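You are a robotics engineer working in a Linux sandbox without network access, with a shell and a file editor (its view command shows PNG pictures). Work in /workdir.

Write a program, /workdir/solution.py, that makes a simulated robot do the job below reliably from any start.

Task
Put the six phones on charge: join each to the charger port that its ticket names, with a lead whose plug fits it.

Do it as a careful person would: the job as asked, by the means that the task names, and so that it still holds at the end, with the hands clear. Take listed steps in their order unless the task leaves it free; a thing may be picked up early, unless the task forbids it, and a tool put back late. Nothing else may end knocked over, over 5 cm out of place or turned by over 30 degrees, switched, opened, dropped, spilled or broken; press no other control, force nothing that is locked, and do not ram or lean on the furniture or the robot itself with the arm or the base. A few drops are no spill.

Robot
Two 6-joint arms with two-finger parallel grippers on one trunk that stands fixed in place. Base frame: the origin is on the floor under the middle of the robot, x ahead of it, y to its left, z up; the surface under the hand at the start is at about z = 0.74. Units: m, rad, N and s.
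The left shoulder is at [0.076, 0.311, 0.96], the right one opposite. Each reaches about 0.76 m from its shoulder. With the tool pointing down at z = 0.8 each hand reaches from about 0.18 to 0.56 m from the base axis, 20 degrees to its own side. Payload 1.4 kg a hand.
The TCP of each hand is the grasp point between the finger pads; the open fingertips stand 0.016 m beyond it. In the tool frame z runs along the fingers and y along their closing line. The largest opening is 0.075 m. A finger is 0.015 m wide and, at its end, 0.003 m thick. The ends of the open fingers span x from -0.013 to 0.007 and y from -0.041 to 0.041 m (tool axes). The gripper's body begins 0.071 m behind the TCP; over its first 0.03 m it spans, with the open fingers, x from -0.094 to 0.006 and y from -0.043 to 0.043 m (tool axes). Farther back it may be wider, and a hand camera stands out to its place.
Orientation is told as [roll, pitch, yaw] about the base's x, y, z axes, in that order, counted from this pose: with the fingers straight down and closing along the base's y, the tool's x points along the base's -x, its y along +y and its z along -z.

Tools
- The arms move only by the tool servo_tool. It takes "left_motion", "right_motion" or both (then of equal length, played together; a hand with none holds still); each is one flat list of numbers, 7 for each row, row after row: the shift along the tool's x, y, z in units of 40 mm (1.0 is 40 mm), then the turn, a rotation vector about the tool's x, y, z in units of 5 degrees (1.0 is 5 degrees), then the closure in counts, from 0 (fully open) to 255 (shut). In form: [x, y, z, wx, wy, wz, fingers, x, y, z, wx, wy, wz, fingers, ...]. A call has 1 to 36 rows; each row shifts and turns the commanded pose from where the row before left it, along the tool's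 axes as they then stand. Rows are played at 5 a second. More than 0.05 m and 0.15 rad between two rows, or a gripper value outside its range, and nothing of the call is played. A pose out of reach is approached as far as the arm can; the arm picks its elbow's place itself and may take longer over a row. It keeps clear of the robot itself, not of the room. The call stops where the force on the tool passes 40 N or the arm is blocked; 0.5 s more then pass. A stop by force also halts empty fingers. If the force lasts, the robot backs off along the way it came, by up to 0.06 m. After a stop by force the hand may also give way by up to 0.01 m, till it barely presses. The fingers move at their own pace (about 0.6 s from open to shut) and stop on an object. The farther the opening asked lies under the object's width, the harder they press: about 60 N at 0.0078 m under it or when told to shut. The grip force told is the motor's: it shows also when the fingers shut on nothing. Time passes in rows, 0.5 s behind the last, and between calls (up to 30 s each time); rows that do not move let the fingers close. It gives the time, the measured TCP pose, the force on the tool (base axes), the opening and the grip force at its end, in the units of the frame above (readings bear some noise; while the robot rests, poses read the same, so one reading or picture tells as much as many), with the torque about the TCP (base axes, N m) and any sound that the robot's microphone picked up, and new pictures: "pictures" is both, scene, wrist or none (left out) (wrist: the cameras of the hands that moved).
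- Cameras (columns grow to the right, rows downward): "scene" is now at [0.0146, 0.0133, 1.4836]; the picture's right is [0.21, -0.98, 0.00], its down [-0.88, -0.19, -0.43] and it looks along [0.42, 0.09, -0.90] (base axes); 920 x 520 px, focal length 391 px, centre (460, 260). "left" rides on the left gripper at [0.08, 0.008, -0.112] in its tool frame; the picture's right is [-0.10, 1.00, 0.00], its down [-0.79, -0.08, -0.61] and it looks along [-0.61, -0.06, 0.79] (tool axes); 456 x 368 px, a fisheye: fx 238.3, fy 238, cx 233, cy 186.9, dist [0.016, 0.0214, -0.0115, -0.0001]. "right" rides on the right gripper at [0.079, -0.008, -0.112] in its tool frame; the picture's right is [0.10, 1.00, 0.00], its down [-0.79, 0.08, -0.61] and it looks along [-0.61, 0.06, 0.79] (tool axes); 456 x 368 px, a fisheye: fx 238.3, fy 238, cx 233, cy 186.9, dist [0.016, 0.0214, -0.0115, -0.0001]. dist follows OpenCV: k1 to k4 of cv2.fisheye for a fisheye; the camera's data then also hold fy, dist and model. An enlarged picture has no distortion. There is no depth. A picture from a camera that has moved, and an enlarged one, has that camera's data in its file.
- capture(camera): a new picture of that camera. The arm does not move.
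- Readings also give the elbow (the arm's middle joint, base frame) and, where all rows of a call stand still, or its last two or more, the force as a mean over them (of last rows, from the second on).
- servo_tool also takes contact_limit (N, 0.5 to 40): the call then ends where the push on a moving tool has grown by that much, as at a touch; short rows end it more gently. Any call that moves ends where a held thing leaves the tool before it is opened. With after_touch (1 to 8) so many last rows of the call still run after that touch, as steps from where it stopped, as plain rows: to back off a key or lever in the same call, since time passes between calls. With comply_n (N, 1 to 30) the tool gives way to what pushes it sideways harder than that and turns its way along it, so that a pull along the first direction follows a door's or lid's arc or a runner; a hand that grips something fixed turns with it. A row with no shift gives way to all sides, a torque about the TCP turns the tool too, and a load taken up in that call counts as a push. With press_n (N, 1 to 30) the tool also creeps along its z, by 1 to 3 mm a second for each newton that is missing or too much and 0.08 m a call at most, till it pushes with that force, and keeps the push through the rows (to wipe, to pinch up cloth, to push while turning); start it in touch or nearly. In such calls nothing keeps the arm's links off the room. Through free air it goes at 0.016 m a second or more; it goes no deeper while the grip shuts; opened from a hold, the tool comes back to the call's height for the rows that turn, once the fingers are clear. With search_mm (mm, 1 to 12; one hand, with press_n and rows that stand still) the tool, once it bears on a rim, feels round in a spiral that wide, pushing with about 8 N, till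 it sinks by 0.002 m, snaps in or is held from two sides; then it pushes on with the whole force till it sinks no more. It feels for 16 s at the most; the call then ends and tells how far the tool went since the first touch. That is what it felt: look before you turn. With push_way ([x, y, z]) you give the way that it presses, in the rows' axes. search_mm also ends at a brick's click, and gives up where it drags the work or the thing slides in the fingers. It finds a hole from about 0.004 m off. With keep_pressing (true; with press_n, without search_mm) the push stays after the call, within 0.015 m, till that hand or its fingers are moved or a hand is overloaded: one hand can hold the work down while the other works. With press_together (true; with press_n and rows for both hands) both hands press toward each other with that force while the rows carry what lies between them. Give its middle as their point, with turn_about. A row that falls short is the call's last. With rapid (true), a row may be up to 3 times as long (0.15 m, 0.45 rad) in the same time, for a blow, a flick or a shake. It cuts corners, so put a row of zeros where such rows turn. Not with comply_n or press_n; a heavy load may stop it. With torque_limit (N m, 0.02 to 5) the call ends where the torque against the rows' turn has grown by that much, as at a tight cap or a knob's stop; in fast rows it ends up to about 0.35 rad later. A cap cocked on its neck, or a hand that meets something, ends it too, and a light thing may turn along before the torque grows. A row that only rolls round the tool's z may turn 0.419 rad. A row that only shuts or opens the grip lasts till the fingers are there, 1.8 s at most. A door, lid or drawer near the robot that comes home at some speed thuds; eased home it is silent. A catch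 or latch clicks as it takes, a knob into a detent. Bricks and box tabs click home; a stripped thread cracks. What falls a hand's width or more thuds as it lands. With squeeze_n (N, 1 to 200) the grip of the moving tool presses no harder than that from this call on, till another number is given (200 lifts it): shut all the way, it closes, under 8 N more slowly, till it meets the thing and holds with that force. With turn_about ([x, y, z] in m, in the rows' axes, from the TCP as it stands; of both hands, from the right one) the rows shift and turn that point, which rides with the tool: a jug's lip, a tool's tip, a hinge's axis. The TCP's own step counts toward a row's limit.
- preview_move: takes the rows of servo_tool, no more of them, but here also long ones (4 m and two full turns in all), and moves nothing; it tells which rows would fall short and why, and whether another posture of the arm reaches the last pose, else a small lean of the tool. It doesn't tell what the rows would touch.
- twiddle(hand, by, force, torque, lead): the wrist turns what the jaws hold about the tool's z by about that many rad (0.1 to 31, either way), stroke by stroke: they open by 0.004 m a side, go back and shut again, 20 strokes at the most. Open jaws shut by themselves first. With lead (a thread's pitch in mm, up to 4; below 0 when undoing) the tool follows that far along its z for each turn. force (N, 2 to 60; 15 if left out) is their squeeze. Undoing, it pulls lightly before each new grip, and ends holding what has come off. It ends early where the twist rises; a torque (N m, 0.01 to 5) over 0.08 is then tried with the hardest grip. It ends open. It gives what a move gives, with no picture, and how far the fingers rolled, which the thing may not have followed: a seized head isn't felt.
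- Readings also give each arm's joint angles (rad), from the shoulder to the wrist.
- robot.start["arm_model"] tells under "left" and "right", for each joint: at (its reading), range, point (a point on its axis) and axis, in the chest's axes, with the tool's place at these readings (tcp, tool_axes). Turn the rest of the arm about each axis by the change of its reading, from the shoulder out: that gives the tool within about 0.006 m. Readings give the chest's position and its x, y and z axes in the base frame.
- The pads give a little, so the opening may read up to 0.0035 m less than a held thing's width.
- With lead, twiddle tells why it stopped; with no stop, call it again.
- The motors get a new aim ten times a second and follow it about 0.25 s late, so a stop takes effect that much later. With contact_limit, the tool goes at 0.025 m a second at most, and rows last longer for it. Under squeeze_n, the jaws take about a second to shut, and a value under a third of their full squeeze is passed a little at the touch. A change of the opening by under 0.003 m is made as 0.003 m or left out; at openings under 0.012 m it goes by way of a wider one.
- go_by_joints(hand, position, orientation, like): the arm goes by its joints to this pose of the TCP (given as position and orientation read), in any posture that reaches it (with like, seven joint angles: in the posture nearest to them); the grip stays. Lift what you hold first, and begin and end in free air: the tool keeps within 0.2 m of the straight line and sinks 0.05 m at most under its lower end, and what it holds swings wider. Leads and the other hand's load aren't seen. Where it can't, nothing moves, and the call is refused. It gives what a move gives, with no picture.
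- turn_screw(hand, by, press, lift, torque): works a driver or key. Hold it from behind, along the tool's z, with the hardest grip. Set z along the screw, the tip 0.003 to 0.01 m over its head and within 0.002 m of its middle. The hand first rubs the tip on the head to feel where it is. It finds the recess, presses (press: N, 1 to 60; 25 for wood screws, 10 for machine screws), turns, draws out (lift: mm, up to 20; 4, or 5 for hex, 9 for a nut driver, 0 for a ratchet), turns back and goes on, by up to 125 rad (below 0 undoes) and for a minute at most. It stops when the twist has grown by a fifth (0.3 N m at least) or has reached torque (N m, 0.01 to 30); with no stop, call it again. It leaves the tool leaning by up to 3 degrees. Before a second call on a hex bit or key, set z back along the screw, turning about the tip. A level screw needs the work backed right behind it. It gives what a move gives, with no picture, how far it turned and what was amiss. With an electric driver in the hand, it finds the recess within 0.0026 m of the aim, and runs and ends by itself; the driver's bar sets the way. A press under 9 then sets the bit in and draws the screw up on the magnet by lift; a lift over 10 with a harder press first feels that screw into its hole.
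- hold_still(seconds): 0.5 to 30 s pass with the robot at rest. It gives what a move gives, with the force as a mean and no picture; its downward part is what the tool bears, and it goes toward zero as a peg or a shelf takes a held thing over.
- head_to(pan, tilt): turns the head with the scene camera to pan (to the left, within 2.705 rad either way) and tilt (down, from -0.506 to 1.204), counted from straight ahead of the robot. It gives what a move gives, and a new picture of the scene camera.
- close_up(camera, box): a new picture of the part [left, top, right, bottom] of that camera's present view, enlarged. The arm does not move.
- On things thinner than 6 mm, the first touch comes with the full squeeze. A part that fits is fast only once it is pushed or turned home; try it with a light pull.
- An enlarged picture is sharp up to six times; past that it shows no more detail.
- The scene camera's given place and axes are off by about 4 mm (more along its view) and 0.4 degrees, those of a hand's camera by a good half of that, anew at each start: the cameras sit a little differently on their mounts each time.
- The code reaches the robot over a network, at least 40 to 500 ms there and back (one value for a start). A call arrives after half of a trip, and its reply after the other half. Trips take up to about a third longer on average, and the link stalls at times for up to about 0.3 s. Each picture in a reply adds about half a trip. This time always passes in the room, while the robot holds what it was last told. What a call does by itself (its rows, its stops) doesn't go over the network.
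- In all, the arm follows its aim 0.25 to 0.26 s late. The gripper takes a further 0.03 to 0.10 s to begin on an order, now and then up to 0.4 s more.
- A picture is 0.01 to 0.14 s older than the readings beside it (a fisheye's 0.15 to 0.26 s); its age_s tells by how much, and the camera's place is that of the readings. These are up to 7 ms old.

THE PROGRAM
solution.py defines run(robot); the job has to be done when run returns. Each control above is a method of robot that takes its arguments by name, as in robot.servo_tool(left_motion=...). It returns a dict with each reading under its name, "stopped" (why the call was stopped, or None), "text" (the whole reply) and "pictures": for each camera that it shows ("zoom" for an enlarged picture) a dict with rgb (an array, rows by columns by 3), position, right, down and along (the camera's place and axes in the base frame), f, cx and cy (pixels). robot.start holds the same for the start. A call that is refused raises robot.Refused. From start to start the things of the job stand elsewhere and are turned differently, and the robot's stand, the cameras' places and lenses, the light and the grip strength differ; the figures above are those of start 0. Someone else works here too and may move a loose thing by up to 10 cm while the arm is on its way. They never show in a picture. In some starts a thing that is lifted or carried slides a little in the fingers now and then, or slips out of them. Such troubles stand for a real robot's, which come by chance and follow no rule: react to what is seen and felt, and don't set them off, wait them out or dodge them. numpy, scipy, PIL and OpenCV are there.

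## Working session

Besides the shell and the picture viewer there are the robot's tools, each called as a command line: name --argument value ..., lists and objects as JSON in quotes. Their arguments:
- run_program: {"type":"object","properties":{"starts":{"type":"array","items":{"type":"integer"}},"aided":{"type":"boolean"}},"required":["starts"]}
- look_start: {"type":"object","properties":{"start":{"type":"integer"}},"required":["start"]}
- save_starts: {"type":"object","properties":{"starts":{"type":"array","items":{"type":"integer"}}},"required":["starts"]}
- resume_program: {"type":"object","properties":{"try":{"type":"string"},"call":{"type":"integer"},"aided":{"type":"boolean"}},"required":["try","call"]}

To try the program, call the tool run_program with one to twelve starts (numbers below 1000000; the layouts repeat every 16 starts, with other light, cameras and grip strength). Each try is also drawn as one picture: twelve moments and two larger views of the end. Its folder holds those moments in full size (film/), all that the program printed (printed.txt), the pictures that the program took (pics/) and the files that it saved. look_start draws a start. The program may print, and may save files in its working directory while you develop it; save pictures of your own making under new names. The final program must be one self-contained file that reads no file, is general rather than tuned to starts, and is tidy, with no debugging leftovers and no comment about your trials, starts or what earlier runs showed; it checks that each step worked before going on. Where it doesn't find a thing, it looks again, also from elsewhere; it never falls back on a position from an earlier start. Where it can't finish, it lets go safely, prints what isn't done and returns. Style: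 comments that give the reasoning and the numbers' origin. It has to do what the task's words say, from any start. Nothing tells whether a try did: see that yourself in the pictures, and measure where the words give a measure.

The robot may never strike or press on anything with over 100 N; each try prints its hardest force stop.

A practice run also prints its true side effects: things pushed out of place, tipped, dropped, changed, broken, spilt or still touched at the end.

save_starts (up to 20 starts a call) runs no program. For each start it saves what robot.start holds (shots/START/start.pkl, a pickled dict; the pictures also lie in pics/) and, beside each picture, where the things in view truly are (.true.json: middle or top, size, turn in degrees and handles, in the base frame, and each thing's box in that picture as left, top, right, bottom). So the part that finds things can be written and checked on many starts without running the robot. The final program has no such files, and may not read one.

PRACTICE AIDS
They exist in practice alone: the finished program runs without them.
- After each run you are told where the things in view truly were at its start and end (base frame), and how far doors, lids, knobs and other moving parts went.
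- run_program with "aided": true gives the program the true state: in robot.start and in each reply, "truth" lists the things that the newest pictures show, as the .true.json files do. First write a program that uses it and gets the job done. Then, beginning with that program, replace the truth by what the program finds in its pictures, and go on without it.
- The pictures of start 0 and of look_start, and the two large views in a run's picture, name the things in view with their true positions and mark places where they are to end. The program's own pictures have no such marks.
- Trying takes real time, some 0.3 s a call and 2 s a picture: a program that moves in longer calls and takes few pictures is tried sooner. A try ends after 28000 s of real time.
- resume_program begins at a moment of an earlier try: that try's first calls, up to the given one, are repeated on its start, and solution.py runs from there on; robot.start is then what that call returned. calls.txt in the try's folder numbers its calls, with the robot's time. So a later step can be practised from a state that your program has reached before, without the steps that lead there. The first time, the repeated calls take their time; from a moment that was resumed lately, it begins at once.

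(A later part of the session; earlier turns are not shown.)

```bash
cd /workdir && sed -n 420,900p dev/final_066.py
```

```text
        return False

    def register(self, view, doubt):
        _, count, _ = self.station.locate(view, doubt)
        if count > 100:
            self.correction = view.pose @ inverse(view.told)

    def find_phones(self, views):
        """Each yellow ticket marks a phone; its port is in the end face, in line with the ticket."""
        plan = lattice(np.arange(10, 130, 0.5), np.arange(-440, 440, 0.5), PHONE_TOP)
        image = flatten(views, plan)
        yellow = image[..., :2].min(2) - image[..., 2]
        labels, _ = ndimage.label(ndimage.binary_fill_holes(yellow > 0.5 * np.percentile(yellow, 97)))
        for rows, columns in reversed(sorted(ndimage.find_objects(labels), key=lambda box: box[1].start)):
            patch = plan[rows, columns].reshape(-1, 3)
            if np.abs(np.ptp(patch, axis=0)[:2] / 2 - TICKET_HALF).max() > 2.5:
                continue
            ticket = patch.mean(0)
            view = max(views, key=lambda v: -abs(v.project(ticket)[0] - v.size[0] / 2))
            _, y, kind = max((*find_opening([view], ticket[1], kind, 5), kind) for kind in ("small", "pin"))
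            edges = panel_edges(ticket, X * TICKET_HALF[0], Y * TICKET_HALF[1], -1)
            shift = fit_edges(view, inverse(view.pose), edges, spread((2, 2, 0.01), 0.001), (1.5, 0.7))[0]
            self.station.phones.append(Port(f"phone {len(self.station.phones) + 1} from the left", kind, y))
            self.station.tickets.append(ticket + shift[:3])

    def read_tickets(self, views):
        """The tickets are in the type of the charger's own numbers, which so serve as patterns."""
        numbers = [glyph(flatten(views, lattice(np.arange(15, -15, -0.3), np.arange(12, -12, -0.3), 0)
                                 + (NUMBER_X, port.place[1], CHARGER_TOP)).mean(2)) for port in self.station.charger]
        written = [glyph(-flatten(views, lattice(np.arange(10, -19.5, -0.3), np.arange(14, -14, -0.3), 0)
                                  + ticket).mean(2)) for ticket in self.station.tickets]
        likeness = np.array(written) @ np.array(numbers).T
        phones, ports = linear_sum_assignment(-likeness)
        self.jobs = [(self.station.phones[i], self.station.charger[j]) for i, j in zip(phones, ports)]
        return likeness[phones, ports].min() > 0.6


# ---------------------------------------------------------------- plugs and leads

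class Shape:
    """A kind of plug. Its frame has the origin in the middle of the body's front face, which
    rests on the port when the plug is home, x along the metal tip and y across the flats."""

    def __init__(self, length, width, height, tip, tip_width, tip_height):
        self.length, self.width, self.height, self.tip = length, width, height, tip
        self.middle = np.array([-length / 2, 0, 0])
        self.body = np.vstack([self.ring(x, width - 2 * bevel, height - 2 * bevel, 0.3 * height - bevel)
                               for x, bevel in ((0, 0.75), (-0.75, 0), (0.75 - length, 0), (-length, 0.75))])
        self.metal = np.vstack([self.ring(x, tip_width, tip_height * taper, 0.2) for x, taper in
                                ((0, 1), (tip - 2, 1), (tip, 0.4))])
        self.hull = corners((-length - 4, 1), (-width / 2 - 2, width / 2 + 2), (-height / 2 - 2, height / 2 + 2))
        # The edges between the rear face and the top and sides, as in panel_edges, and those faces' normals.
        faces = [(Z, height, Y, width), (Y, width, Z, height), (-Y, width, Z, height)]
        self.creases = np.array([[*(X * (0.75 - length) + up * depth / 2 + along * part * (span / 2 - 0.3 * height)),
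                                  *-X, *along, 1, *up]
                                 for up, depth, along, span in faces for part in np.linspace(-1, 1, 16)])
        self.sleeve = np.vstack([self.ring(-length, 6, 6, 3), self.ring(-length - 14, 4, 4, 2)])

    @staticmethod
    def ring(x, width, height, radius):
        """A cross-section with rounded corners."""
        angles = (np.arange(24) + 0.5) * np.pi / 12
        way = np.c_[np.cos(angles), np.sin(angles)]
        return np.c_[np.full(24, x), np.sign(way) * (width / 2 - radius, height / 2 - radius) + way * radius]


SHAPES = {  # measured from pictures
    "wide": Shape(28.0, 16.0, 9.0, 9.0, 12.0, 4.8),
    "small": Shape(24.0, 12.1, 7.7, 6.0, 8.0, 2.6),
    "pin": Shape(24.0, 8.4, 8.5, 14.0, 3.0, 3.0),
}

# The leads' colours as multiples of the mat's, which takes out the light and the camera's cast.
COLOURS = {
    "black": (0.48, 0.46, 0.45), "white": (1.80, 1.78, 1.72), "teal": (0.50, 1.14, 1.10),
    "pink": (1.72, 1.02, 1.22), "brown": (0.97, 0.71, 0.53), "yellow": (1.70, 1.42, 0.45),
}
OPPONENTS = np.array([1, -0.5 + 0.866j, -0.5 - 0.866j])  # rgb to a plane with grey at 0 and hue as angle


def ramp(value, low, high):
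    return np.clip((value - low) / (high - low), 0, 1)


def own_tint(colour):
    return np.dot(COLOURS[colour], OPPONENTS) / (np.mean(COLOURS[colour]) + 0.1)


def likeness(rgb, colour):
    """How much pixels, given as multiples of the mat's colour, look like a lead (0 to 1)."""
    light = rgb.mean(-1)
    tint = rgb @ OPPONENTS / (light + 0.1)
    if colour == "black":
        return ramp(light, 0.72, 0.58) * ramp(np.abs(tint), 0.35, 0.22)
    if colour == "white":
        return ramp(light, 1.15, 1.35) * ramp(np.abs(tint), 0.3, 0.2)
    tint = tint / own_tint(colour)
    return ramp(np.abs(tint), 0.3, 0.6) * ramp(np.abs(np.angle(tint)), 17 * DEG, 10 * DEG)


def contrast(rgb, colour):
    """A sum of the channels that is high on a lead; being linear, it keeps blurred edges in place."""
    if colour in ("black", "white"):
        return rgb.mean(-1) * (1 if colour == "white" else -1)
    own = np.array(COLOURS[colour]) @ OPPONENTS
    return (rgb @ OPPONENTS / own).real


def silhouette(view, pose, points):
    """Samples half a millimetre apart on the outline of a convex solid: the points, in the
    solid's frame, and their outward normals in the picture."""
    seen = carry(pose, points)
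    pixels = view.pixels(seen)
    hull = cv2.convexHull(pixels.astype(np.float32), returnPoints=False).ravel()
    hull = np.r_[hull, hull[0]]
    sides = np.diff(pixels[hull], axis=0)
    way = np.r_[0, np.cumsum(np.linalg.norm(sides, axis=1))]
    at = np.arange(0, way[-1], 0.5 * view.f / seen[0, 2])
    normals = sides[np.searchsorted(way, at, "right") - 1][:, ::-1] * (1, -1)
    samples = np.column_stack([np.interp(at, way, points[hull, k]) for k in range(3)])
    return samples, normals / np.linalg.norm(normals, axis=1, keepdims=True)


def fit_plug(view, mat, colour, kind, guess, doubt, reaches, hidden=(), shaded=False):
    """Fit a plug's body to its outline; poses are in the station frame. Returns the pose, its
    covariance and the share of the outline that agrees. Where the hand shades the plug's top, the
    crease between that and the light rear face is fitted too; it tells pitch from distance."""
    rgb, mask, shape = view.rgb / mat, view.cover(hidden), SHAPES[kind]

    def outline(pose):
        points, normals = silhouette(view, pose, shape.body)
        pixels = view.pixels(carry(pose, points))
        sleeve = cv2.convexHull(view.pixels(carry(pose, shape.sleeve)).astype(np.float32))
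        keep = view.inside(pixels, 3) & (sample(mask, pixels[None])[0] == 0)
        keep &= [cv2.pointPolygonTest(sleeve, pixel, False) < 0 for pixel in pixels]
        crease = shape.creases[shaded & (shape.creases[:, 10:] @ guess[2, :3] > 0.6)]
        return (np.vstack([points[keep], crease[:, :3]]),
                np.vstack([normals[keep], edge_normals(view, pose, crease)[1]]),
                np.r_[np.ones(keep.sum(), bool), np.zeros(len(crease), bool)])

    def find(pixels, normals, outside, reach):
        line = profiles(rgb, pixels, normals, reach + 4)
        slope = -ndimage.gaussian_filter1d(contrast(line, colour), 1.0, order=1)
        inner, outer = np.roll(line, 3, 1), np.roll(line, -3, 1)
        light, grey = inner.mean(-1), np.abs(inner @ OPPONENTS) < 0.3 * inner.mean(-1)
        if colour == "white":  # shade dims it to the mat's grey, and gloss lifts black nearly as far
            fits = grey & (light > 0.6)
        elif colour == "black":
            rim = np.minimum(light, np.roll(light, -2, 1))  # a glossy top may be lighter than the shade beside it
            fits = grey & (light < 0.9) & (rim < 0.88 * outer.mean(-1))
        else:
            fits = (likeness(inner, colour) > 0.4) & (contrast(outer, colour) < 0.6 * contrast(inner, colour))
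        rise = ndimage.gaussian_filter1d(np.log(line.mean(-1) + 0.2), 1.0, order=1)
        rise *= (likeness(inner, colour) > 0.4) | grey & (colour in ("black", "white"))
        return np.where(outside, steepest(slope, fits & (slope > 0.015), reach), steepest(rise, rise > 0.012, reach))

    change, left, points, agree = fit_pose(view, inverse(view.pose) @ guess, doubt, outline, find, reaches, 0.5)
    return guess @ motion(change), left, agree.mean() if len(agree) else 0.0


def strange_area(view, mat, colour, face, hidden):
    """How many square mm of a plug's face, given by its corners, show a patch of another lead's colour."""
    rgb = cv2.GaussianBlur(view.rgb, (0, 0), 2) / mat
    shown, light = view.cover([face]) > view.cover(hidden), rgb.mean(2)
    tint = rgb @ OPPONENTS / (light + 0.1)
    if not shown.any():
        return 0.0
    if colour in ("black", "white"):
        strange = (np.abs(tint) > 0.25) | (light > 1 if colour == "black" else light < 0.3)
    else:
        tint = tint / own_tint(colour)
        strange = ((tint.real < 0.5 * np.median(tint.real[shown])) | (tint.real > 1.35)
                   | (np.abs(tint.imag) > 0.2 + 0.3 * tint.real))
    scale = view.f / np.linalg.norm(face.mean(0) - view.pose[:3, 3])
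    disc = cv2.getStructuringElement(cv2.MORPH_ELLIPSE, (int(1.5 * scale) | 1,) * 2)  # takes out glints and fringes
    return cv2.morphologyEx((strange & shown).astype(np.uint8), cv2.MORPH_OPEN, disc).sum() / scale ** 2


def template(kind, yaw):
    """What a plug that lies on the mat looks like in a plan of 1 mm cells, about its body's middle:
    the lead's colour on the body and the sleeve, and none in a band around the body."""
    shape = SHAPES[kind]
    x, y, _ = np.moveaxis(carry(turned(Z, -yaw), lattice(np.arange(-36, 37), np.arange(-36, 37), 0)), -1, 0)
    beyond = np.maximum(np.abs(x) - shape.length / 2 - 1, np.abs(y) - shape.width / 2)
    body = beyond < -0.5
    sleeve = (x < -shape.length / 2 - 3) & (x > -shape.length / 2 - 19) & (np.abs(y) < 1.6)
    band = (beyond > 2) & (beyond < 5) & ((x > 0) | (np.abs(y) > 4.5))
    return (0.8 * body / body.sum() + 0.2 * sleeve / sleeve.sum() - 1.2 * band / band.sum()).astype(np.float32)


def plug_candidates(mask, kind):
    """Places in a plan where the body of such a plug may lie: (score, row, column, yaw), best first."""
    thick = cv2.distanceTransform((cv2.blur(mask, (3, 3)) > 0.5).astype(np.uint8), cv2.DIST_L2, 5) > 2.9
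    padded, found = np.pad(mask, 50), {}
    yaws = np.arange(-180, 180, 7.5) * DEG
    templates = [template(kind, yaw) for yaw in yaws]
    for rows, columns in ndimage.find_objects(ndimage.label(ndimage.binary_dilation(thick, iterations=3))[0]):
        window = padded[rows.start + 10:rows.stop + 90, columns.start + 10:columns.stop + 90]
        score = np.array([cv2.matchTemplate(window, pattern, cv2.TM_CCORR) for pattern in templates])
        top = score.max(0)
        for row, column in zip(*np.nonzero((top == ndimage.maximum_filter(top, 13)) & (top > 0.35))):
            cell = rows.start + row - 4, columns.start + column - 4
            if min(cell) >= 0 and np.less(cell, mask.shape).all():
                found[top[row, column]] = (*cell, yaws[score[:, row, column].argmax()])  # once, where windows overlap
    return [(score, *found[score]) for score in sorted(found, reverse=True)]


# ---------------------------------------------------------------- the arms

JOINTS = [0, 1, 3, 4, 5, 6]  # the third entry of the readings is no joint
FINGERS_DOWN = np.diag([-1.0, 1, -1])
# How far friction and sag leave each joint behind its command, going up and going down (rad).
LAG_UP = np.array([0.0065, 0.019, 0.011, 0.017, 0.012, 0.009])
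LAG_DOWN = np.array([0.005, 0.027, 0.014, 0.014, 0.012, 0.008])
STIFFNESS = 1000 * np.array([80, 80, 80, 10, 10, 10.0])  # of the joints' servos, measured (N mm/rad)
FULL_OPENING = 75.0
FINGERTIP = np.array([5.8, 0, 16.0])  # the fingers end at their rear edge (tool frame)
# A finger is a wedge with a flat back at x = 6.5: its front edge and its thickness at four levels of z.
FINGER = np.array([(1, 3.6, 16), (-22, 8.5, -3), (-30, 13, -14), (-85, 45, -70)])
# What sets the true hand off the read one: the joints' zeros and scales, their play, the arm's foot
# and the camera's mount. The spreads add up to the millimetres and degrees that the task states.
ZERO, SCALE, PLAY, FOOT, MOUNT = (slice(k, k + 6) for k in range(0, 30, 6))
ERROR_SPREAD = np.r_[np.array([0.6, 0.9, 0.9, 2.2, 2.0, 3.0]) * DEG, [0.015] * 6, [0.002] * 3, [0.003] * 3,
                     [7.0] * 3, [1.0 * DEG] * 3, [2.3] * 3, [0.25 * DEG] * 3]
MIDDLE_POSTURE = np.array([0, 0.9, 1.6, 0.5, 1.57, 0])


def hand_pose(point, yaw, tilt):
    """A tool pose with the fingers tilted forward from straight down, then turned about the vertical."""
    return rigid(point) @ turned(Z, yaw) @ turned(Y, -tilt) @ rigid(turn=FINGERS_DOWN)


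def clearance(tool, opening, points):
    """How far points stay outside the two fingers and the gap between them."""
    x, y, z = carry(inverse(tool), points).T
    front, thick = (np.interp(-z, -FINGER[:, 2], FINGER[:, k]) for k in (0, 1))
    return np.max([front - x, x - 6.5, np.abs(y) - opening / 2 - thick, z - 16], axis=0).min(initial=np.inf)


class Chain:
    """An arm's kinematics in the base frame, as its readings have them."""

    def __init__(self, start, side):
        model = start["arm_model"][side]
        chest = rigid(1000 * np.array(start["chest position"]),
                      Rotation.from_matrix(np.transpose(start["chest axes"])).as_matrix())
        axes = np.array(model["axis"])[JOINTS] @ chest[:3, :3].T
        self.axes = axes / np.linalg.norm(axes, axis=1, keepdims=True)
        self.points = carry(chest, 1000 * np.array(model["point"])[JOINTS])
        self.rest = np.array(model["at"])[JOINTS]
        self.limits = np.array(model["range"])[JOINTS]
        self.tool = chest @ rigid(1000 * np.array(model["tcp"]),
                                  Rotation.from_matrix(np.transpose(model["tool_axes"])).as_matrix())

    def forward(self, joints):
        """The tool's pose and its Jacobian."""
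        pose, axes, points = np.eye(4), [], []
        turns = Rotation.from_rotvec(self.axes * (joints - self.rest)[:, None]).as_matrix()
        for axis, point, turn in zip(self.axes, self.points, turns):
            axes.append(pose[:3, :3] @ axis)
            points.append(carry(pose, point))
            pose = pose @ rigid(point - turn @ point, turn)
        pose = pose @ self.tool
        return pose, np.vstack([np.cross(axes, pose[:3, 3] - np.array(points)).T, np.transpose(axes)])

    def solve(self, goal, joints):
        """The joints nearest to the given ones that put the tool at the goal, or None."""
        for _ in range(25):
            pose, jacobian = self.forward(joints)
            error = np.r_[goal[:3, 3] - pose[:3, 3], as_six(goal @ inverse(pose))[3:]]
            step = np.linalg.lstsq(jacobian, error, rcond=None)[0]
            if np.abs(step).max() < 1e-6:
                return joints
            joints = np.clip(joints + step * min(1, 0.4 / np.abs(step).max()), *self.limits.T)
        return None


class Arm:
    """One arm, moved in the station frame. A Kalman filter learns from every picture of the station
    how the true hand differs from the read one; moves lead the goal by the joints' known lag."""

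    def __init__(self, robot, side):
        self.robot, self.side = robot, side
        self.sign = 1 if side == "left" else -1
        self.chain = Chain(robot.start, side)
        self.foot = np.eye(4)  # the base frame in the station frame
        self.forget()
        self.joints = self.chain.rest
        self.heard = Counter()
        self.read(robot.start)
        self.command = self.reading
        self.closure = 0.0
        self.lens = robot.start["pictures"][side]
        self.mount = inverse(self.reading) @ camera_pose(self.lens)

    def forget(self):
        self.errors, self.doubt = np.zeros(30), np.diag(ERROR_SPREAD ** 2)

    def read(self, reply):
        turn = Rotation.from_euler("xyz", reply[self.side + "_orientation"]).as_matrix() @ FINGERS_DOWN
        self.opening, self.squeeze = 1000 * reply[self.side + "_grip_width"], reply[self.side + "_grasp_force"]
        self.heard.update(sound for sound in ("snap", "pop") if sound in str(reply.get("heard")))
        self.follow(rigid(1000 * np.array(reply[self.side + "_position"]), turn),
                    np.array(reply[self.side + "_joint angles"])[JOINTS])

    def follow(self, reading, roughly):
        self.reading = reading
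        joints = self.chain.solve(reading, roughly)  # the pose is told more finely than the angles
        joints = roughly if joints is None else joints
        # What a picture showed of a joint's play fades as that joint moves on.
        fade = np.ones(30)
        fade[PLAY] = np.exp(-np.abs(joints - self.joints) / 0.015)
        self.errors = self.errors * fade
        self.doubt = self.doubt * np.outer(fade, fade) + np.diag((1 - fade ** 2) * ERROR_SPREAD ** 2)
        self.joints = joints

    def base(self, errors):
        shoulder = self.chain.points[0]
        return self.foot @ rigid(shoulder) @ motion(errors[FOOT]) @ rigid(-shoulder)

    def true_pose(self, errors):
        joints = self.joints + errors[ZERO] + errors[PLAY] + errors[SCALE] * (self.joints - MIDDLE_POSTURE)
        return self.base(errors) @ self.chain.forward(joints)[0]

    @property
    def pose(self):
        return self.true_pose(self.errors)

    def joints_for(self, goal, near=None):
        """The readings at which the true tool is at a goal, or None if it is out of reach."""
        errors = self.errors
        joints = self.chain.solve(inverse(self.base(errors)) @ goal, MIDDLE_POSTURE if near is None else near)
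        if joints is None:
            return None
        return (joints - errors[ZERO] - errors[PLAY] + errors[SCALE] * MIDDLE_POSTURE) / (1 + errors[SCALE])

    def reaches(self, goal, bend=0.5):
        """Whether the goal leaves every joint room to correct and to push, and the elbow bent by so much."""
        joints = self.joints_for(goal)
        return joints is not None and joints[2] > bend and np.abs(joints - self.chain.limits.T).min() > 0.12

    def play(self, commands, hold=1):
        """Run through commanded poses (base frame). Returns whether no stop ended it."""
        rows = []
        for command in commands:
            six = as_six(inverse(self.command) @ command)
            count = int(max(np.linalg.norm(six[:3]) / 48, np.linalg.norm(six[3:]) / 0.145)) + 1  # a row's limits
            for k in range(count, 0, -1):
                following = between(self.command, command, 1 / k)
                six = as_six(inverse(self.command) @ following)
                rows.append([*(six[:3] / 40), *(six[3:] / (5 * DEG)), self.closure])
                self.command = following
        rows += [[0] * 6 + [self.closure]] * hold
        for k in range(0, len(rows), 36):
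            motion_rows = np.ravel(rows[k:k + 36]).astype(float).tolist()
            reply = self.robot.servo_tool(**{self.side + "_motion": motion_rows})
            self.read(reply)
            if reply["stopped"]:
                self.command = self.reading  # a stop drops what was commanded
                return False
        return True

    def lead(self, joints, travel):
        """The joint commands that leave the arm at `joints` after this travel."""
        way = np.clip(travel / 0.003, -1, 1)
        return joints + (LAG_UP - LAG_DOWN) / 2 + way * (LAG_UP + LAG_DOWN) / 2

    def move(self, *goals, speed=30.0, hold=3):
        """Take the true tool through the goals along straight lines, at about so many mm a row.
        It slows down towards the end, as the links ring after a sudden stop."""
        commands, pose, joints = [], self.pose, self.joints
        for goal in goals:
            six = as_six(inverse(pose) @ goal)
            count = int(max(np.linalg.norm(six[:3]) / speed, np.linalg.norm(six[3:]) / 0.11)) + 1
            parts = np.arange(1, count + 1) / count
            if goal is goals[-1]:
                parts = np.r_[parts[:-1], 1 - np.array([0.5, 0.2, 0.05, 0]) / count]
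            for part, share in zip(parts, np.diff(parts, prepend=0)):
                following = self.joints_for(between(pose, goal, part), joints)
                if following is None:
                    raise Setback("out of reach")
                commands.append(self.chain.forward(self.lead(following, (following - joints) / share))[0])
                joints = following
            pose = goal
        if not self.play(commands, hold):
            raise Setback("the arm was stopped")
        # A free arm settles within 11 mm. It is so soft that a snag shows here long before it shows in the force.
        if hold and np.linalg.norm(self.pose[:3, 3] - pose[:3, 3]) > 15:
            raise Setback("the arm was held back")

    def press(self, goals, point, forces, towards=None, hold=0):
        """Lean on something at a point of the tool with one force after the other, at one goal or at one
        for each. Each joint is commanded past the goal by what its soft servo needs for its share of the
        force, and by its lag on the way from the present pose to the goal, or on to another pose."""
        commands = []
        for goal, force in zip(np.broadcast_to(goals, (len(forces), 4, 4)), forces):
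            joints, aim = (self.joints_for(pose, self.joints) for pose in (goal, goal if towards is None else towards))
            if joints is None or aim is None:
                raise Setback("out of reach")
            pose, jacobian = self.chain.forward(joints)
            load = force @ self.foot[:3, :3]
            torques = np.r_[load, np.cross(pose[:3, :3] @ point, load)] @ jacobian
            commands.append(self.chain.forward(self.lead(joints, aim - self.joints) + torques / STIFFNESS)[0])
        return self.play(commands, hold)

    def grip(self, opening):
        self.closure = float(np.clip(255 * (1 - opening / FULL_OPENING), 0, 255))
        self.play([], hold=2)

    def jump(self, pose):
        """Go to a pose in free air (base frame). Unlike rows, this sets the command outright."""
        angles = Rotation.from_matrix(pose[:3, :3] @ FINGERS_DOWN).as_euler("xyz")
        joints = self.chain.solve(pose, MIDDLE_POSTURE)
        joints = self.joints if joints is None else joints
        try:
            reply = self.robot.go_by_joints(hand=self.side, position=(pose[:3, 3] / 1000).tolist(),
                                            orientation=angles.tolist(), like=np.insert(joints, 2, 0).tolist())
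        except self.robot.Refused:
            self.play([pose], hold=2)
            return
        self.read(reply)
        self.command = self.reading if reply["stopped"] else pose

    def park(self):
        """High and to the side, where the head camera sees past the arm."""
        self.jump(hand_pose((250, 500 * self.sign, 1000), 0, 0))

    def camera(self, errors):
        return self.true_pose(errors) @ self.mount @ motion(errors[MOUNT])

    def look(self, point, width):
        """An enlarged picture from the hand's camera that is about so many mm wide at a point."""
        seen = carry(inverse(self.camera(self.errors)), point)
        lens, size = self.lens, np.array(self.lens["rgb"].shape[1::-1])
        angle = np.arctan2(np.linalg.norm(seen[:2]), seen[2])
        radius = lens["f"] * angle * (1 + np.dot(lens["dist"], angle ** np.arange(2, 10, 2)))
        middle = (lens["cx"], lens["cy"]) + radius * seen[:2] / np.linalg.norm(seen[:2])
        half = np.clip(lens["f"] * np.arctan(width / 2 / np.linalg.norm(seen)), size[0] / 12, size[1] / 2)
        middle = np.clip(middle, half, size - half)
        reply = self.robot.close_up(camera=self.side, box=[int(v) for v in np.r_[middle - half, middle + half]])
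        view = View(reply["pictures"]["zoom"])
        self.follow(view.told @ inverse(self.mount), self.joints)
        view.pose = self.camera(self.errors)
        return view

    def fingers(self, spare=0.5):
        """Convex solids that hold the two fingers, with so many mm to spare (station frame)."""
        pose, solids = self.pose, []
        for sign in (1, -1):
            levels = [corners((front, 6.5), sign * (self.opening / 2 + np.array([0.5 - spare, thick + spare])), [z])
                      for front, thick, z in FINGER + np.outer((1, 0, 0, 0), Z * spare)]
            solids += [carry(pose, np.vstack(levels[k:k + 2])) for k in range(3)]
        return solids

    def locate(self, view, station, hidden=(), least=25, least_share=0.55):
        """Correct the arm's model by the station's edges in a picture just taken, if enough of them fit."""
        before = self.camera(self.errors)
        slopes = np.transpose([as_six(self.camera(self.errors + step) @ inverse(before)) / 1e-5
                               for step in 1e-5 * np.eye(30)])
        doubt = slopes @ self.doubt @ slopes.T
        spare = 0.5 if self.doubt[MOUNT, MOUNT][0, 0] < 1 else 4  # wider till the camera's mount is known
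        left, count, share = station.locate(view, doubt, self.fingers(spare) + list(hidden))
        good = count >= least and share > least_share
        if good:
            gain = self.doubt @ slopes.T @ np.linalg.inv(doubt)
            for _ in range(3):  # the first corrections are too large to be linear
                self.errors = self.errors + gain @ as_six(view.pose @ inverse(self.camera(self.errors)))
            self.doubt = self.doubt - gain @ (doubt - left) @ gain.T
        view.pose = self.camera(self.errors)
        return good

    def find_fingertips(self, view):
        """Correct the camera's mount by where the dark fingertips end before a light ground."""
        misses, slopes = [], []
        for sign in (1, -1):
            tip = FINGERTIP + Y * sign * (self.opening / 2 + 2.15)
            down = np.cross(Y, tip - self.mount[:3, 3])
            down /= np.linalg.norm(down)
            grid = lattice(np.arange(-14, 9, 0.1), np.arange(-11, 11, 0.1), 0)
            points = tip + grid[..., :1] * down + grid[..., 1:2] * Y
            grey = flatten([view], carry(self.pose, points)).mean(2)
```

```bash
cd /workdir && sed -n 900,1420p dev/final_066.py
```

```text
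            grey = flatten([view], carry(self.pose, points)).mean(2)
            dark = cv2.morphologyEx((grey < np.percentile(grey, [3, 70]).mean()).astype(np.uint8),
                                    cv2.MORPH_OPEN, np.ones((12, 12)))
            labels, _ = ndimage.label(dark)
            if not labels[0].any():
                return False
            rows, columns = np.nonzero(labels == np.bincount(labels[0])[1:].argmax() + 1)
            end = columns[rows > rows.max() - 10]
            if rows.max() > len(grey) - 10 or not 20 < np.ptp(end) < 60:  # the end is 3 mm thick
                return False
            found = points[rows.max(), int(end.mean())]
            for way in (down, Y):
                across = np.cross(np.cross(tip - self.mount[:3, 3], way), tip - self.mount[:3, 3])
                across /= np.linalg.norm(across)
                misses.append(across @ (tip - found))
                lever, across = carry(inverse(self.mount), tip), across @ self.mount[:3, :3]
                slopes.append(np.r_[np.zeros(MOUNT.start), across, np.cross(lever, across)])
        slopes = np.array(slopes)
        gain = self.doubt @ slopes.T @ np.linalg.inv(slopes @ self.doubt @ slopes.T + 0.15 ** 2 * np.eye(4))
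        self.errors, self.doubt = self.errors + gain @ misses, self.doubt - gain @ slopes @ self.doubt
        return True


# ---------------------------------------------------------------- what lies on the mat

GRIP_AT = 0.65   # where the fingertips take a plug's body, as a share of its length from the front
TILT = 30 * DEG  # forward, so that the hand reaches the ports and its fingers clear the charger's top


def grasp_pose(footing):
    """The tool pose with the fingertips on either side of a place, in line with its heading."""
    return footing @ hand_pose((0, 0, 0), 0, TILT) @ rigid(-FINGERTIP)


class Plug:
    def __init__(self, colour, kind, pose, quality=0.0):
        self.colour, self.kind, self.shape, self.pose = colour, kind, SHAPES[kind], pose
        self.quality = quality  # of the sighting: 1.5 for a plug in plain view, under 1 for a mere stretch of cord
        self.hold = np.eye(4)   # how the grasp is to differ from the usual one

    @property
    def middle(self):
        return carry(self.pose, self.shape.middle)

    def __str__(self):
        return f"{self.colour} {self.kind} plug"

    def about_face(self):
        """The same body taken for a plug that points the other way."""
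        return Plug(self.colour, self.kind, self.pose @ rigid(-self.shape.length * X) @ turned(Z, np.pi), self.quality)

    @property
    def pitch(self):
        """How far its nose points down."""
        return -np.arcsin(self.pose[2, 0])

    @property
    def roll(self):
        """How far it is rolled about its length. A pin plug is round to the touch, so that its roll doesn't count."""
        return np.arctan2(self.pose[2, 1], self.pose[2, 2]) * (self.kind != "pin")

    def footing(self):
        """The place where the fingertips are to close on it, with its heading: on the mat, unless
        the plug is higher up than the error of a sighting can account for."""
        spot = carry(self.pose, -GRIP_AT * self.shape.length * X) - Z * self.shape.height / 2
        return rigid(spot * (1, 1, spot[2] > 3)) @ turned(Z, heading(self.pose))

    def grasp(self, ahead=0):
        """The tool pose that takes it, or one that lies so much farther ahead. It follows a marked pitch."""
        dip = np.clip(self.pitch - np.clip(self.pitch, -6 * DEG, 6 * DEG), -8 * DEG, 25 * DEG)
        return grasp_pose(self.footing() @ rigid(ahead * X) @ self.hold @ turned(Y, dip))


class Table:
    """The mat as the head camera sees it now: a plan of 1 mm cells with a mask for each lead."""

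    PLAN = lattice(np.arange(-404.0, -4), np.arange(-560.0, 560), 5)

    def __init__(self, views, station):
        self.views, self.station = views, station
        self.eye = views[0].pose[:3, 3]
        image = flatten(views, self.PLAN)
        usual = np.median(image[200:, 200:-200][image[200:, 200:-200].any(2)], axis=0)
        # The table's wooden edge has the colour of a lead: keep to the hull of the mat's largest patch.
        ratio = image / usual
        plain = (np.abs(ratio @ OPPONENTS) < 0.13 * ratio.mean(2)) & (np.abs(ratio.mean(2) - 1) < 0.35)
        plain = cv2.morphologyEx(plain.astype(np.uint8), cv2.MORPH_OPEN, np.ones((5, 5)))
        labels, _ = ndimage.label(cv2.morphologyEx(plain, cv2.MORPH_CLOSE, np.ones((9, 9))))
        patch = (labels == np.bincount(labels.ravel())[1:].argmax() + 1).astype(np.uint8)
        ground = cv2.fillConvexPoly(patch, cv2.convexHull(cv2.findNonZero(patch)), 1) * image.any(2)
        # The light is uneven, so the mat's colour is taken locally, as the median over 6 cm.
        coarse = np.where((ground * plain)[..., None], image, usual)[2::4, 2::4].astype(np.uint8)
        self.mat = cv2.resize(cv2.blur(cv2.medianBlur(coarse, 15).astype(np.float32), (5, 5)), ground.shape[::-1])
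        # Along the station's foot runs a band of shade, which is not to be taken for the black lead.
        band = (image / self.mat)[-40:].mean(2)
        self.mat[-40:] *= np.clip(ndimage.median_filter(band, (1, 81)), 0.55, 1)[..., None]
        self.masks = {colour: (likeness(image / self.mat, colour) * ground).astype(np.float32) for colour in COLOURS}
        for port in station.phones:  # the cradles are as dark as a lead
            self.masks["black"][(self.PLAN[..., 0] > -13) & (np.abs(self.PLAN[..., 1] - port.place[1]) < 55)] = 0
        self.covered = np.max(list(self.masks.values()), axis=0)
        for port in station.filled():
            self.masks[port.colour] *= 1 - self.hidden_by(carry(rigid(port.place), SHAPES[port.kind].hull))
        self.cords = {colour: self.points(colour) for colour in COLOURS}

    def at_height(self, points, heights):
        """Points moved along the head camera's lines of sight."""
        return self.eye + (points - self.eye) * ((heights - self.eye[2]) / (points[..., 2] - self.eye[2]))[..., None]

    def cells(self, points):
        """Column and row at which the plan shows points."""
        return (self.at_height(points, self.PLAN[0, 0, 2]) - self.PLAN[0, 0])[..., 1::-1]

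    def hidden_by(self, solid):
        mask = np.zeros(self.PLAN.shape[:2], np.uint8)
        return cv2.fillConvexPoly(mask, cv2.convexHull(self.cells(solid).round().astype(np.int32)), 1)

    def tidied(self, colour):
        """A lead's mask without specks."""
        mask = self.masks[colour] > 0.5
        if colour == "black":  # the shadows at the foot of the station and of the other leads are as dark
            others = np.max([self.masks[other] for other in COLOURS if other != colour], axis=0) > 0.5
            mask &= ~ndimage.binary_dilation(others, np.ones((9, 9))) & (self.PLAN[..., 0] < -24)
        labels, _ = ndimage.label(ndimage.binary_opening(mask, np.ones((2, 2))))
        return (labels > 0) & (np.bincount(labels.ravel())[labels] > 30)

    def points(self, colour):
        """Points 2 mm apart all over a lead. From a port its cord hangs out some 15 cm before it meets the mat."""
        points = self.PLAN[::2, ::2][self.tidied(colour)[::2, ::2]]
        ports = [port.place for port in self.station.filled() if port.colour == colour]
        if not ports:
            return points
        distance = np.linalg.norm((points[:, None] - ports)[..., :2], axis=2).min(1)
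        return self.at_height(points, np.interp(distance, (45, 160), (PORT_HEIGHT, 5)))

    def fit(self, colour, kind, guess, doubt, reaches):
        middle = carry(guess, SHAPES[kind].middle)
        view = max(self.views, key=lambda v: np.minimum(v.project(middle), v.size - v.project(middle)).min())
        mat = sample(self.mat, self.cells(middle)[None, None])[0, 0]
        pose, _, share = fit_plug(view, mat, colour, kind, guess, doubt, reaches)
        return Plug(colour, kind, pose, share)

    def sightings(self, colour, kind):
        """Where such a plug may lie, the best first. A lead runs on behind its plug, but not before it."""
        shape, found = SHAPES[kind], []
        for score, row, column, yaw in plug_candidates(self.masks[colour], kind)[:10]:
            lying = rigid(self.at_height(self.PLAN[row, column], shape.height / 2)) @ turned(Z, yaw)
            fits = [self.fit(colour, kind, lying @ rigid(X * shift - shape.middle),
                             spread((3, 1.5, 0.3), (3, 2, 6)), (3, 2, 1, 1)) for shift in (-4, 0, 4)]
            plug = max(fits, key=lambda plug: plug.quality)
            behind, before = self.trail(plug), self.trail(plug.about_face())
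            plug.quality += 0.5 * score - 0.3 * ramp(behind, 5, 0) - 0.4 * ramp(before, 4, 10)
            found.append(plug)
        return sorted(found, key=lambda plug: -plug.quality)

    def trail(self, plug):
        """At how many of twelve places behind a plug its cord shows."""
        cells = [self.cells(place[:3, 3] + 2 * Z) for place in self.cord_behind(plug, 15)[3:]]
        return sum(sample(self.masks[plug.colour], cell[None, None])[0, 0] for cell in cells)

    def at_port(self, port, colour):
        """The plug that sits or hangs in a port."""
        doubt = spread((2.5, 0.3, 0.2), (1, 1, 4))
        fits = [self.fit(colour, port.kind, rigid(port.place - X * out), doubt, (3, 2, 1, 1)) for out in (0, 4, 8)]
        return max(fits, key=lambda plug: plug.quality)

    def gapes(self, port):
        """Whether a port is plainly empty. The limits lie midway between what empty and filled ports score."""
        return find_opening(self.views, port.place[1], port.kind, 1.5)[0] > (0.86 if port.kind == "wide" else 0.42)

    def cord_behind(self, plug, count=50):
        """Places 4 mm apart along the cord behind a plug, each heading for the plug. The cord is
        followed through stretches where other leads cover it, or where it runs in the shade of the station's foot."""
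        support = np.maximum(self.masks[plug.colour], 0.4 * np.maximum(self.covered, self.PLAN[..., 0] > -14))
        place, places = plug.footing() @ rigid(X * (GRIP_AT - 1) * plug.shape.length), []
        ahead = np.outer(-np.arange(2, 15), X) + 2 * Z
        for _ in range(count):
            ways = [place @ turned(Z, angle) for angle in np.array([0, -6, 6, -12, 12, -20, 20, -28, 28]) * DEG]
            lines = np.array([carry(way, ahead) for way in ways])
            scores = (sample(support, self.cells(lines)) * (lines[..., 0] < -2)).mean(1)
            if scores.max() < 0.3 or place[0, 3] < -390:
                break
            place = ways[np.argmax(scores - 0.01 * np.arange(len(ways)))] @ rigid(-4 * X)
            places.append(place)
        return places

    def sweep(self, plug, goal):
        """Points 2 mm apart along a plug's cord, and how far each is swept aside or lifted when the plug is taken
        to a goal. The lead's bend, some 280 mm behind it, stays put, and its first 150 mm come off the mat."""
        places = self.cord_behind(plug, 60) or [plug.footing()]
        line = np.vstack([carry(place, [(2, 0, 2), (0, 0, 2)]) for place in places])
        aside = np.repeat([abs(place[:3, 1] @ (goal - plug.middle)) for place in places], 2)
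        behind = 2 * np.arange(len(line))
        return line, np.minimum(aside * (1 - behind / 280) + 30 * ramp(behind, 150, 50), 100)

    def shows(self, colour, points):
        """At which of some points a lead lies on top."""
        return sample(self.masks[colour], self.cells(points)[None])[0] > 0.7

    def clutter(self, plug, cord):
        """Points of all leads, as if lying on the mat, but for those of a plug and the cord behind it."""
        own = self.cords[plug.colour]
        seen = carry(inverse(plug.pose), self.at_height(own, np.full(len(own), 5))) - plug.shape.middle
        beyond = np.max(np.abs(seen[:, :2]) - (plug.shape.length / 2 + 8, plug.shape.width / 2 + 5), axis=1)
        apart = beyond > 0
        for place in cord:
            apart &= np.linalg.norm((own - place[:3, 3])[:, :2], axis=1) > 6.5
        others = [points for colour, points in self.cords.items() if colour != plug.colour]
        flanks = [own[apart & (beyond < 8) & (side * seen[:, 1] > 4)] for side in (1, -1)]
        if min(map(len, flanks)) > 3:  # its own cord crosses the plug, on which it doesn't show
            others.append(np.linspace(*(flank.mean(0) for flank in flanks), 25))
        return np.vstack([own[apart]] + others) * (1, 1, 0) + 3 * Z

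    def clear_places(self, colour, origin, goal):
        """Places on the mat for a plug, those first that are free of other leads and half way to its goal, where
        its cord is slack. Each heads the way that the cord trails: drawn across the plug's tail it keeps the bend."""
        taken = np.max([mask for other, mask in self.masks.items() if other != colour], axis=0) > 0.5
        room = cv2.distanceTransform((~taken).astype(np.uint8), cv2.DIST_L2, 5)
        spots = lattice(np.arange(-184, -99, 12), np.arange(-360, 361, 12), 0).reshape(-1, 3)
        way = np.linalg.norm(spots - (-120, (origin[1] + goal[1]) / 2, 0), axis=1)
        worth = np.minimum(sample(room, self.cells(spots)[None])[0], 30) - way ** 2 / 1000
        return [rigid(spot) @ turned(Z, np.clip((spot[1] - origin[1]) / 4, -35, 35) * DEG)
                for spot in spots[np.argsort(-worth)]]


# ---------------------------------------------------------------- handling a plug

CLEAR = 110.0    # height of the TCP on its way across the table
CARRY = 70.0     # and with a plug, so as to lift little of the lead
SPARE = 14.0     # the fingers come down open by this much more than what they are to take
CORD = 4.0       # a cord's thickness
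NIP = 2.0        # an opening that holds a cord without crushing it
LOOK = 13.0      # at this height the fingertips are just over the plugs on the mat
PLOUGH = 5.0     # at this height the fingertips pass over a cord on the mat, where lower down they would drag it
RUB = 3.5        # N, the push under which the tip is rubbed over a port
JAB = 7.0        # N more after each stroke, so that a tip which has caught goes in before it is rubbed out again
HOME = 21.0      # N, the push that seats every kind of plug; from about 26 N the arm counts as blocked
ROLLED = 18 * DEG  # a plug that is rolled by more is not turned flat by the pads, but jammed corner to corner
# The pads fix a plug sideways. The mat gives its height and pitch at the grasp, but it may slide later.
AT_GRASP = spread((4, 0.3, 1.2), (3, 3, 1.5))
AFTER_CARRYING = spread((3, 0.3, 2.5), (3, 5, 1.5))


def swung(pose, point, turn):
    """A pose turned about a point."""
    return rigid(point) @ turn @ rigid(-point) @ pose


def raised(pose, height):
    return rigid(Z * (height - pose[2, 3])) @ pose


class Hand(Arm):
    """An arm at work: picks a plug off the mat, keeps track of how it sits, and plugs it in."""

    def __init__(self, robot, side):
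        super().__init__(robot, side)
< truncated lines 257-260 >
...g = None     # what the fingers hold, its pose in the camera's frame
        self.grasped = None  # that pose as it was at the grasp
        self.origin = None   # and where on the mat it was
        self.leaning = 1     # the side to which a plug was last leant over

    def calibrate(self, head):
        """Look at the station from all round, so that the filter learns the arm's errors. The first look takes
        in a phone, as the charger's row of ports fits just as well when it is shifted by one."""
        def sees_station(place, yaw, aim, width=240):
            self.move(hand_pose(mirror * place, self.sign * yaw * DEG, TILT))
            return self.locate(self.look(mirror * (10, aim, 35), width), self.station, least_share=0.8)

        def sees_fingertips(place):
            if not sees_station(place, 0, 0):
                return False
            view = self.look(carry(self.pose, (0, 0, 10)), 110)
            self.locate(view, self.station)
            return self.find_fingertips(view)

        self.station, self.foot, self.eye = head.station, head.correction, head.overview.pose[:3, 3]
        mirror = np.array([1, self.sign, 1])
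        for y in (125, 200, 90, 260):
            self.forget()
            self.move(hand_pose(mirror * (-150, 200, 130), 0, TILT), hold=0)
            if (sees_station((-120, y, 80), 0, y, 300)
                    and any(sees_fingertips(place) for place in ((-50, 0, 56), (-44, 17, 54), (-52, 34, 60)))
                    and sees_station((-60, 250, 60), 0, 250)
                    and sees_station((-140, 200, 60), -35, 60)
                    and sees_station((-130, 60, 60), 35, 170)):
                break
        else:
            raise Setback(f"the {self.side} hand's camera does not find the station")
        # The mat is what is grey under the hand; leads cover a good part of it.
        view = self.look(mirror * (10, 170, 35), 240)
        level = self.pose @ rigid(turn=FINGERS_DOWN) @ turned(Y, TILT)
        under = carry(level, lattice(np.arange(80), np.arange(-60, 60), 0))
        colours = flatten([view], under * (1, 1, 0)).reshape(-1, 3)
        colours = colours[colours.any(1)]
        tint = np.abs(colours @ OPPONENTS) / colours.mean(1)
        self.mat = np.median(colours[tint <= max(0.2, np.percentile(tint, 20))], axis=0)

    def overlook(self):
        """Pictures of this hand's side of the mat, from a place at which the fingers hide none of it."""
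        self.move(hand_pose((-170, 170 * self.sign, 230), 0, 0))
        self.locate(self.look((10, 170 * self.sign, 35), 500), self.station)
        views = [self.look((x, y * self.sign, 0), 300) for x, y in product((-80, -220), (-60, 130, 320))]
        self.park()
        return views

    def can_grasp(self, tool):
        """Low over the table the robot's own body is in the way; the limits are those that preview_move tells."""
        camera, fingers = carry(inverse(self.foot) @ tool, [self.mount[:3, 3], FINGERTIP])[:, 0]
        return camera > 205 and fingers > 255 and all(self.reaches(raised(tool, height)) for height in (15, CARRY))

    def can_serve(self, port):
        return self.reaches(grasp_pose(rigid(port.place + (-18, 0, -4))))

    def hover(self, goal, opening, height):
        """Come from the side to a height above a pose, and take the bearings there."""
        self.park()
        self.closure = 255 * (1 - opening / FULL_OPENING)
        self.move(raised(goal, CLEAR), raised(goal, height))
        ahead = carry(goal, FINGERTIP) * (1, 1, 0) + (50, 0, 30)
        self.locate(self.look(ahead, 260), self.station)

    def find(self, plug, error, maybe_propped=False):
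        """Correct a plug's pose, which may be off by some mm, with the hand's camera. The head camera
        takes it to lie flat, but other cords may prop up all of it, or its tail, along that line of sight."""
        view = self.look(plug.middle, 70)
        sight = (self.eye - plug.middle) @ plug.pose[:3, :3] / (self.eye - plug.middle)[2]
        ways = block_diag([sight], [np.cross(sight, X) / plug.shape.length, X * DEG])

        def fit(*propped):  # mm of the whole, mm more of the tail, degrees of roll
            doubt = spread((error, error, 1.2), (3, 3, 5)) + any(propped) * ways.T @ np.diag([2, 3, 10]) ** 2 @ ways
            pose, _, share = fit_plug(view, self.mat, plug.colour, plug.kind, plug.pose @ motion(propped @ ways), doubt,
                                      (2 * error, 1.3 * error, 0.7 * error, 1, 0.6), self.fingers())
            return share - 0.12 * any(propped), pose

        fits = [fit(0, 0, 0)]
        if maybe_propped and fits[0][0] < 0.7:
            fits += [fit(whole, tail, roll) for whole, tail, roll in product((0, 4, 9), (-4, 0, 6, 12), (0, -20, 20))
                     if whole + tail >= 0]
            if max(share for share, _ in fits) < 0.55 and plug.kind != "pin":  # it may have rolled on its side
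                fits += [fit(whole, tail, roll) for whole, tail, roll in product((3, 8), (0, 6), (-50, 50, 90))]
        share, pose = max(fits, key=lambda pair: pair[0])
        if share < 0.35:
            raise Setback(f"the {plug} is not where it was seen")
        plug.pose = pose

    def land(self, goal):
        """Bring the fingertips down. Where they are to be on the mat, touching it gets their height right."""
        if carry(goal, FINGERTIP)[2] > 1:
            self.move(goal, speed=8)
        else:
            self.move(rigid(-2 * Z) @ goal, speed=8, hold=0)
            self.press(rigid(-2 * Z) @ goal, FINGERTIP, [-2 * Z], hold=2)

    def pick(self, plug, landing, slide, wary):
        """Take a plug off the mat. To get past other cords the fingers may land so far ahead of their
        place and plough to it, and then slide the plug back by so much before they lift it."""
        self.hover(plug.grasp(landing), plug.shape.width + SPARE, 52)
        self.find(plug, 3, maybe_propped=True)
        self.move(rigid(LOOK * Z) @ plug.grasp(landing))
        self.find(plug, 1.5)
        self.move(rigid(LOOK * Z) @ plug.grasp(landing))
        if landing:
            self.move(rigid(PLOUGH * Z) @ plug.grasp(landing), rigid(PLOUGH * Z) @ plug.grasp(), speed=8)
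            self.find(plug, 3)
        self.land(plug.grasp())
        if abs(plug.roll) > ROLLED:
            self.heel_over(plug)
        self.close_on(plug)
        self.lift(slide, wary)

    def heel_over(self, plug):
        """Follow the roll of a plug that its cord holds up on one edge, as far as the lower
        finger clears the mat while the tips reach 2 mm past the plug's axis."""
        axis = carry(plug.pose, -GRIP_AT * plug.shape.length * X)
        level = rigid(Z * (axis[2] - 2 - plug.footing()[2, 3])) @ plug.grasp()
        goal = swung(level, axis, turned(plug.pose[:3, 0], np.clip(plug.roll, -28 * DEG, 28 * DEG)))
        if self.reaches(goal):
            self.grip(plug.shape.width + 4)
            self.move(goal, speed=5)

    def reseat(self, plug, port):
        """Take a plug that may have come loose in its port, and push it home again. It is not
        pulled out first, as that would drag the phone along. Returns whether it snapped in."""
        skew = heading(plug.pose) if plug.quality > 0.6 else 0
        plug.pose = rigid(port.place + X * min(plug.pose[0, 3], 0)) @ turned(Z, skew)
        self.hover(plug.grasp(), plug.shape.width + 9, CARRY)  # the neighbours leave no more room
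        self.move(rigid(12 * Z) @ plug.grasp())
        self.locate(self.look(port.place, 230), self.station)
        # What the head camera takes for a gap may be a drooping tail.
        view, doubt = self.look(plug.middle, 70), spread((1.5, 0.5, 0.5), (2, 5, 3))
        guesses = [plug.pose] + [rigid(port.place - X) @ turned(Z, skew) @ turned(Y, pitch * DEG)
                                 for pitch in (-20, -10, 10)]
        pose, _, share = max((fit_plug(view, self.mat, plug.colour, plug.kind, guess, doubt, (2, 1.3, 0.8, 0.6),
                                       self.fingers()) for guess in guesses), key=lambda fit: fit[2])
        plug.pose = pose if share > 0.7 else plug.pose
        self.move(rigid(12 * Z) @ plug.grasp(), rigid(-2 * Z) @ plug.grasp(), speed=5)
        self.close_on(plug)
        self.plug.pose = inverse(self.camera(self.errors)) @ raised(self.held(), plug.pose[2, 3])  # the port bears it
        snapped = self.drive_home(port, (0, 3))
        self.let_go()
        return snapped

    def close_on(self, plug):
        shape = plug.shape
        self.grip(0 if plug.kind == "pin" else NIP)  # 8 mm under its width give the full squeeze
        # A plug that has rolled on its side is taken all the same: laid down elsewhere, it rolls back.
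        if not shape.height - 3 < self.opening < shape.width + 0.5:
            raise Setback(f"the fingers closed on something else than the {plug}")
        # The pads centre the plug and turn it into line with them.
        hand, roll = self.pose, plug.roll * (abs(plug.roll) > ROLLED)
        spot = carry(hand, carry(inverse(hand), plug.middle) * (1, 0, 1))
        if not roll:  # the fingertips are level with its underside
            on_mat = plug.footing()[2, 3] == 0
            spot[2] = carry(hand, FINGERTIP)[2] + shape.height / 2 + on_mat * abs(plug.pitch) * shape.length / 2
        yaw = np.arctan2(-hand[0, 1], hand[1, 1])
        lying = rigid(spot) @ turned(Z, yaw) @ turned(Y, plug.pitch) @ turned(X, roll) @ rigid(-shape.middle)
        self.plug = Plug(plug.colour, plug.kind, inverse(self.camera(self.errors)) @ lying)
        self.grasped, self.origin = self.plug.pose, spot

    def on_its_side(self):
        """Whether the pads, which give by about a millimetre, hold the plug by its flats, or have lost its body."""
        return self.opening < min(self.plug.shape.width - 2.6, self.plug.shape.height + 1)

    def check_for_cord(self, view, *stretches):
        """Give up if another lead shows on each of these stretches of the held plug's top (shares of its length)."""
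        shape, areas = self.plug.shape, []
        half = shape.width / 2 - 0.7  # short of the bevel
        for stretch in stretches:
            top = corners(-shape.length * np.array(stretch), (-half, half), [shape.height / 2])
            areas.append(strange_area(view, self.mat, self.plug.colour, carry(self.held(), top), self.fingers()))
        if min(areas) > 5.5 and not self.on_its_side():  # a cord makes up 7 square mm or more, shade up to 4
            raise Setback(f"a cord is caught on the {self.plug}")

    def lift(self, slide, wary):
        """Slide the plug back by so much and lift it. A cord that lies along it between the fingers, or stays
        on its nose, would be pulled out of its port; a wary hand then puts the plug back."""
        start, rear, front = self.pose, (0.72, 0.4), (0.4, 0)
        slid = rigid(PLOUGH * Z - slide * np.cross(start[:3, 1], Z)) @ start
        try:
            view = self.measure(AT_GRASP)
            self.grasped = self.plug.pose
            if wary:
                self.check_for_cord(view, rear, front)
            self.move(slid, rigid(12 * Z) @ slid, speed=12)
            if wary:
                self.check_for_cord(self.measure(AFTER_CARRYING), front)
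            self.move(raised(slid, CARRY), speed=20, hold=2)
        except Setback:
            self.move(rigid(PLOUGH * Z) @ start, start, speed=10, hold=0)
            self.let_go()
            raise

    def tow(self, footing, shift, dangle):
        """Take a cord at a place and draw it along the mat, so that its plug trails after it.
        The plug may first be left to dangle, which lets a twisted cord unwind."""
        goal = grasp_pose(footing)
        self.hover(goal, CORD + SPARE, 52)
        self.move(rigid(LOOK * Z) @ goal)
        self.land(goal)
        self.grip(NIP)
        try:
            if not 1 < self.squeeze < 11:  # one cord is held with 4 to 9 N
                raise Setback("the fingers did not close on one cord")
            pose = rigid(LOOK * Z) @ self.pose  # lower down the fingers would sweep other cords along
            self.move(raised(pose, CLEAR) if dangle else pose, rigid(shift) @ pose, speed=10)
        finally:
            self.grip(CORD + SPARE)

    def held(self):
        """The held plug's pose in the station frame."""
        return self.camera(self.errors) @ self.plug.pose

    def holding_at(self, pose):
        """The tool pose that puts the held plug at a pose."""
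        return pose @ inverse(self.held()) @ self.pose

    def measure(self, doubt):
        """Find how the plug sits in the fingers, and return the picture. A knock may have tipped it or the cord's
        twist rolled it. A pin plug is round to the touch and may sit at any roll, which doesn't matter."""
        plug, shape = self.plug, self.plug.shape
        view = self.look(carry(self.held(), shape.middle), 45)
        guess = view.pose @ self.grasped

        def fit(roll, pitch):
            start = guess @ swung(turned(X, roll * DEG), -GRIP_AT * shape.length * X, turned(Y, pitch * DEG))
            wider = doubt + spread(0, (8 * bool(roll), 0, 0))
            pose, _, share = fit_plug(view, self.mat, plug.colour, plug.kind, start, wider,
                                      (4, 2.5, 1.5, 0.8, 0.5, 0.5), self.fingers(0.1), shaded=True)
            return share - 0.1 * bool(pitch or roll and plug.kind != "pin"), pose

        rolls = (0, -22, 22, 45) if plug.kind == "pin" else (0, -12, 12, -24, 24)
        fits = [fit(roll, 0) for roll in rolls[:4 if plug.kind == "pin" else 1]]
        if max(share for share, _ in fits) < 0.75:
            fits += [fit(roll, pitch) for roll, pitch in product(rolls, (0, -10, 10, 20))]
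        plug.quality, pose = max(fits, key=lambda pair: pair[0])
        if plug.kind == "pin":
            pose = pose @ turned(X, -as_six(inverse(guess) @ pose)[3])
        plug.pose = inverse(view.pose) @ pose
        return view

    def tip(self, port):
        """Where the held plug's tip is, counted from a port's mouth."""
        return carry(self.held(), self.plug.shape.tip * X) - port.place

    def sight(self, port, width):
        """Take the bearings at a port, from what shows past the held plug. Returns whether the station is in place."""
        shape = self.plug.shape
        view = self.look(port.place if width > 100 else carry(self.held(), (-5, 0, 3)), width)
        both = np.array([-1, 1])
        body = corners((-shape.length - 15, 1), both * (shape.width / 2 + 1), both * (shape.height / 2 + 0.3))
        return self.locate(view, self.station, [carry(self.held(), solid) for solid in (body, shape.metal)], least=7)

    def at_port(self, port, x, y=0.0, z=0.0):
        """The tool pose that holds the plug straight with its tip so far from a port's mouth."""
        return self.holding_at(rigid(port.place + (x - self.plug.shape.tip, y, z)))

    def lean(self, goal, forces, towards=None):
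        """Press with the held plug's tip."""
```

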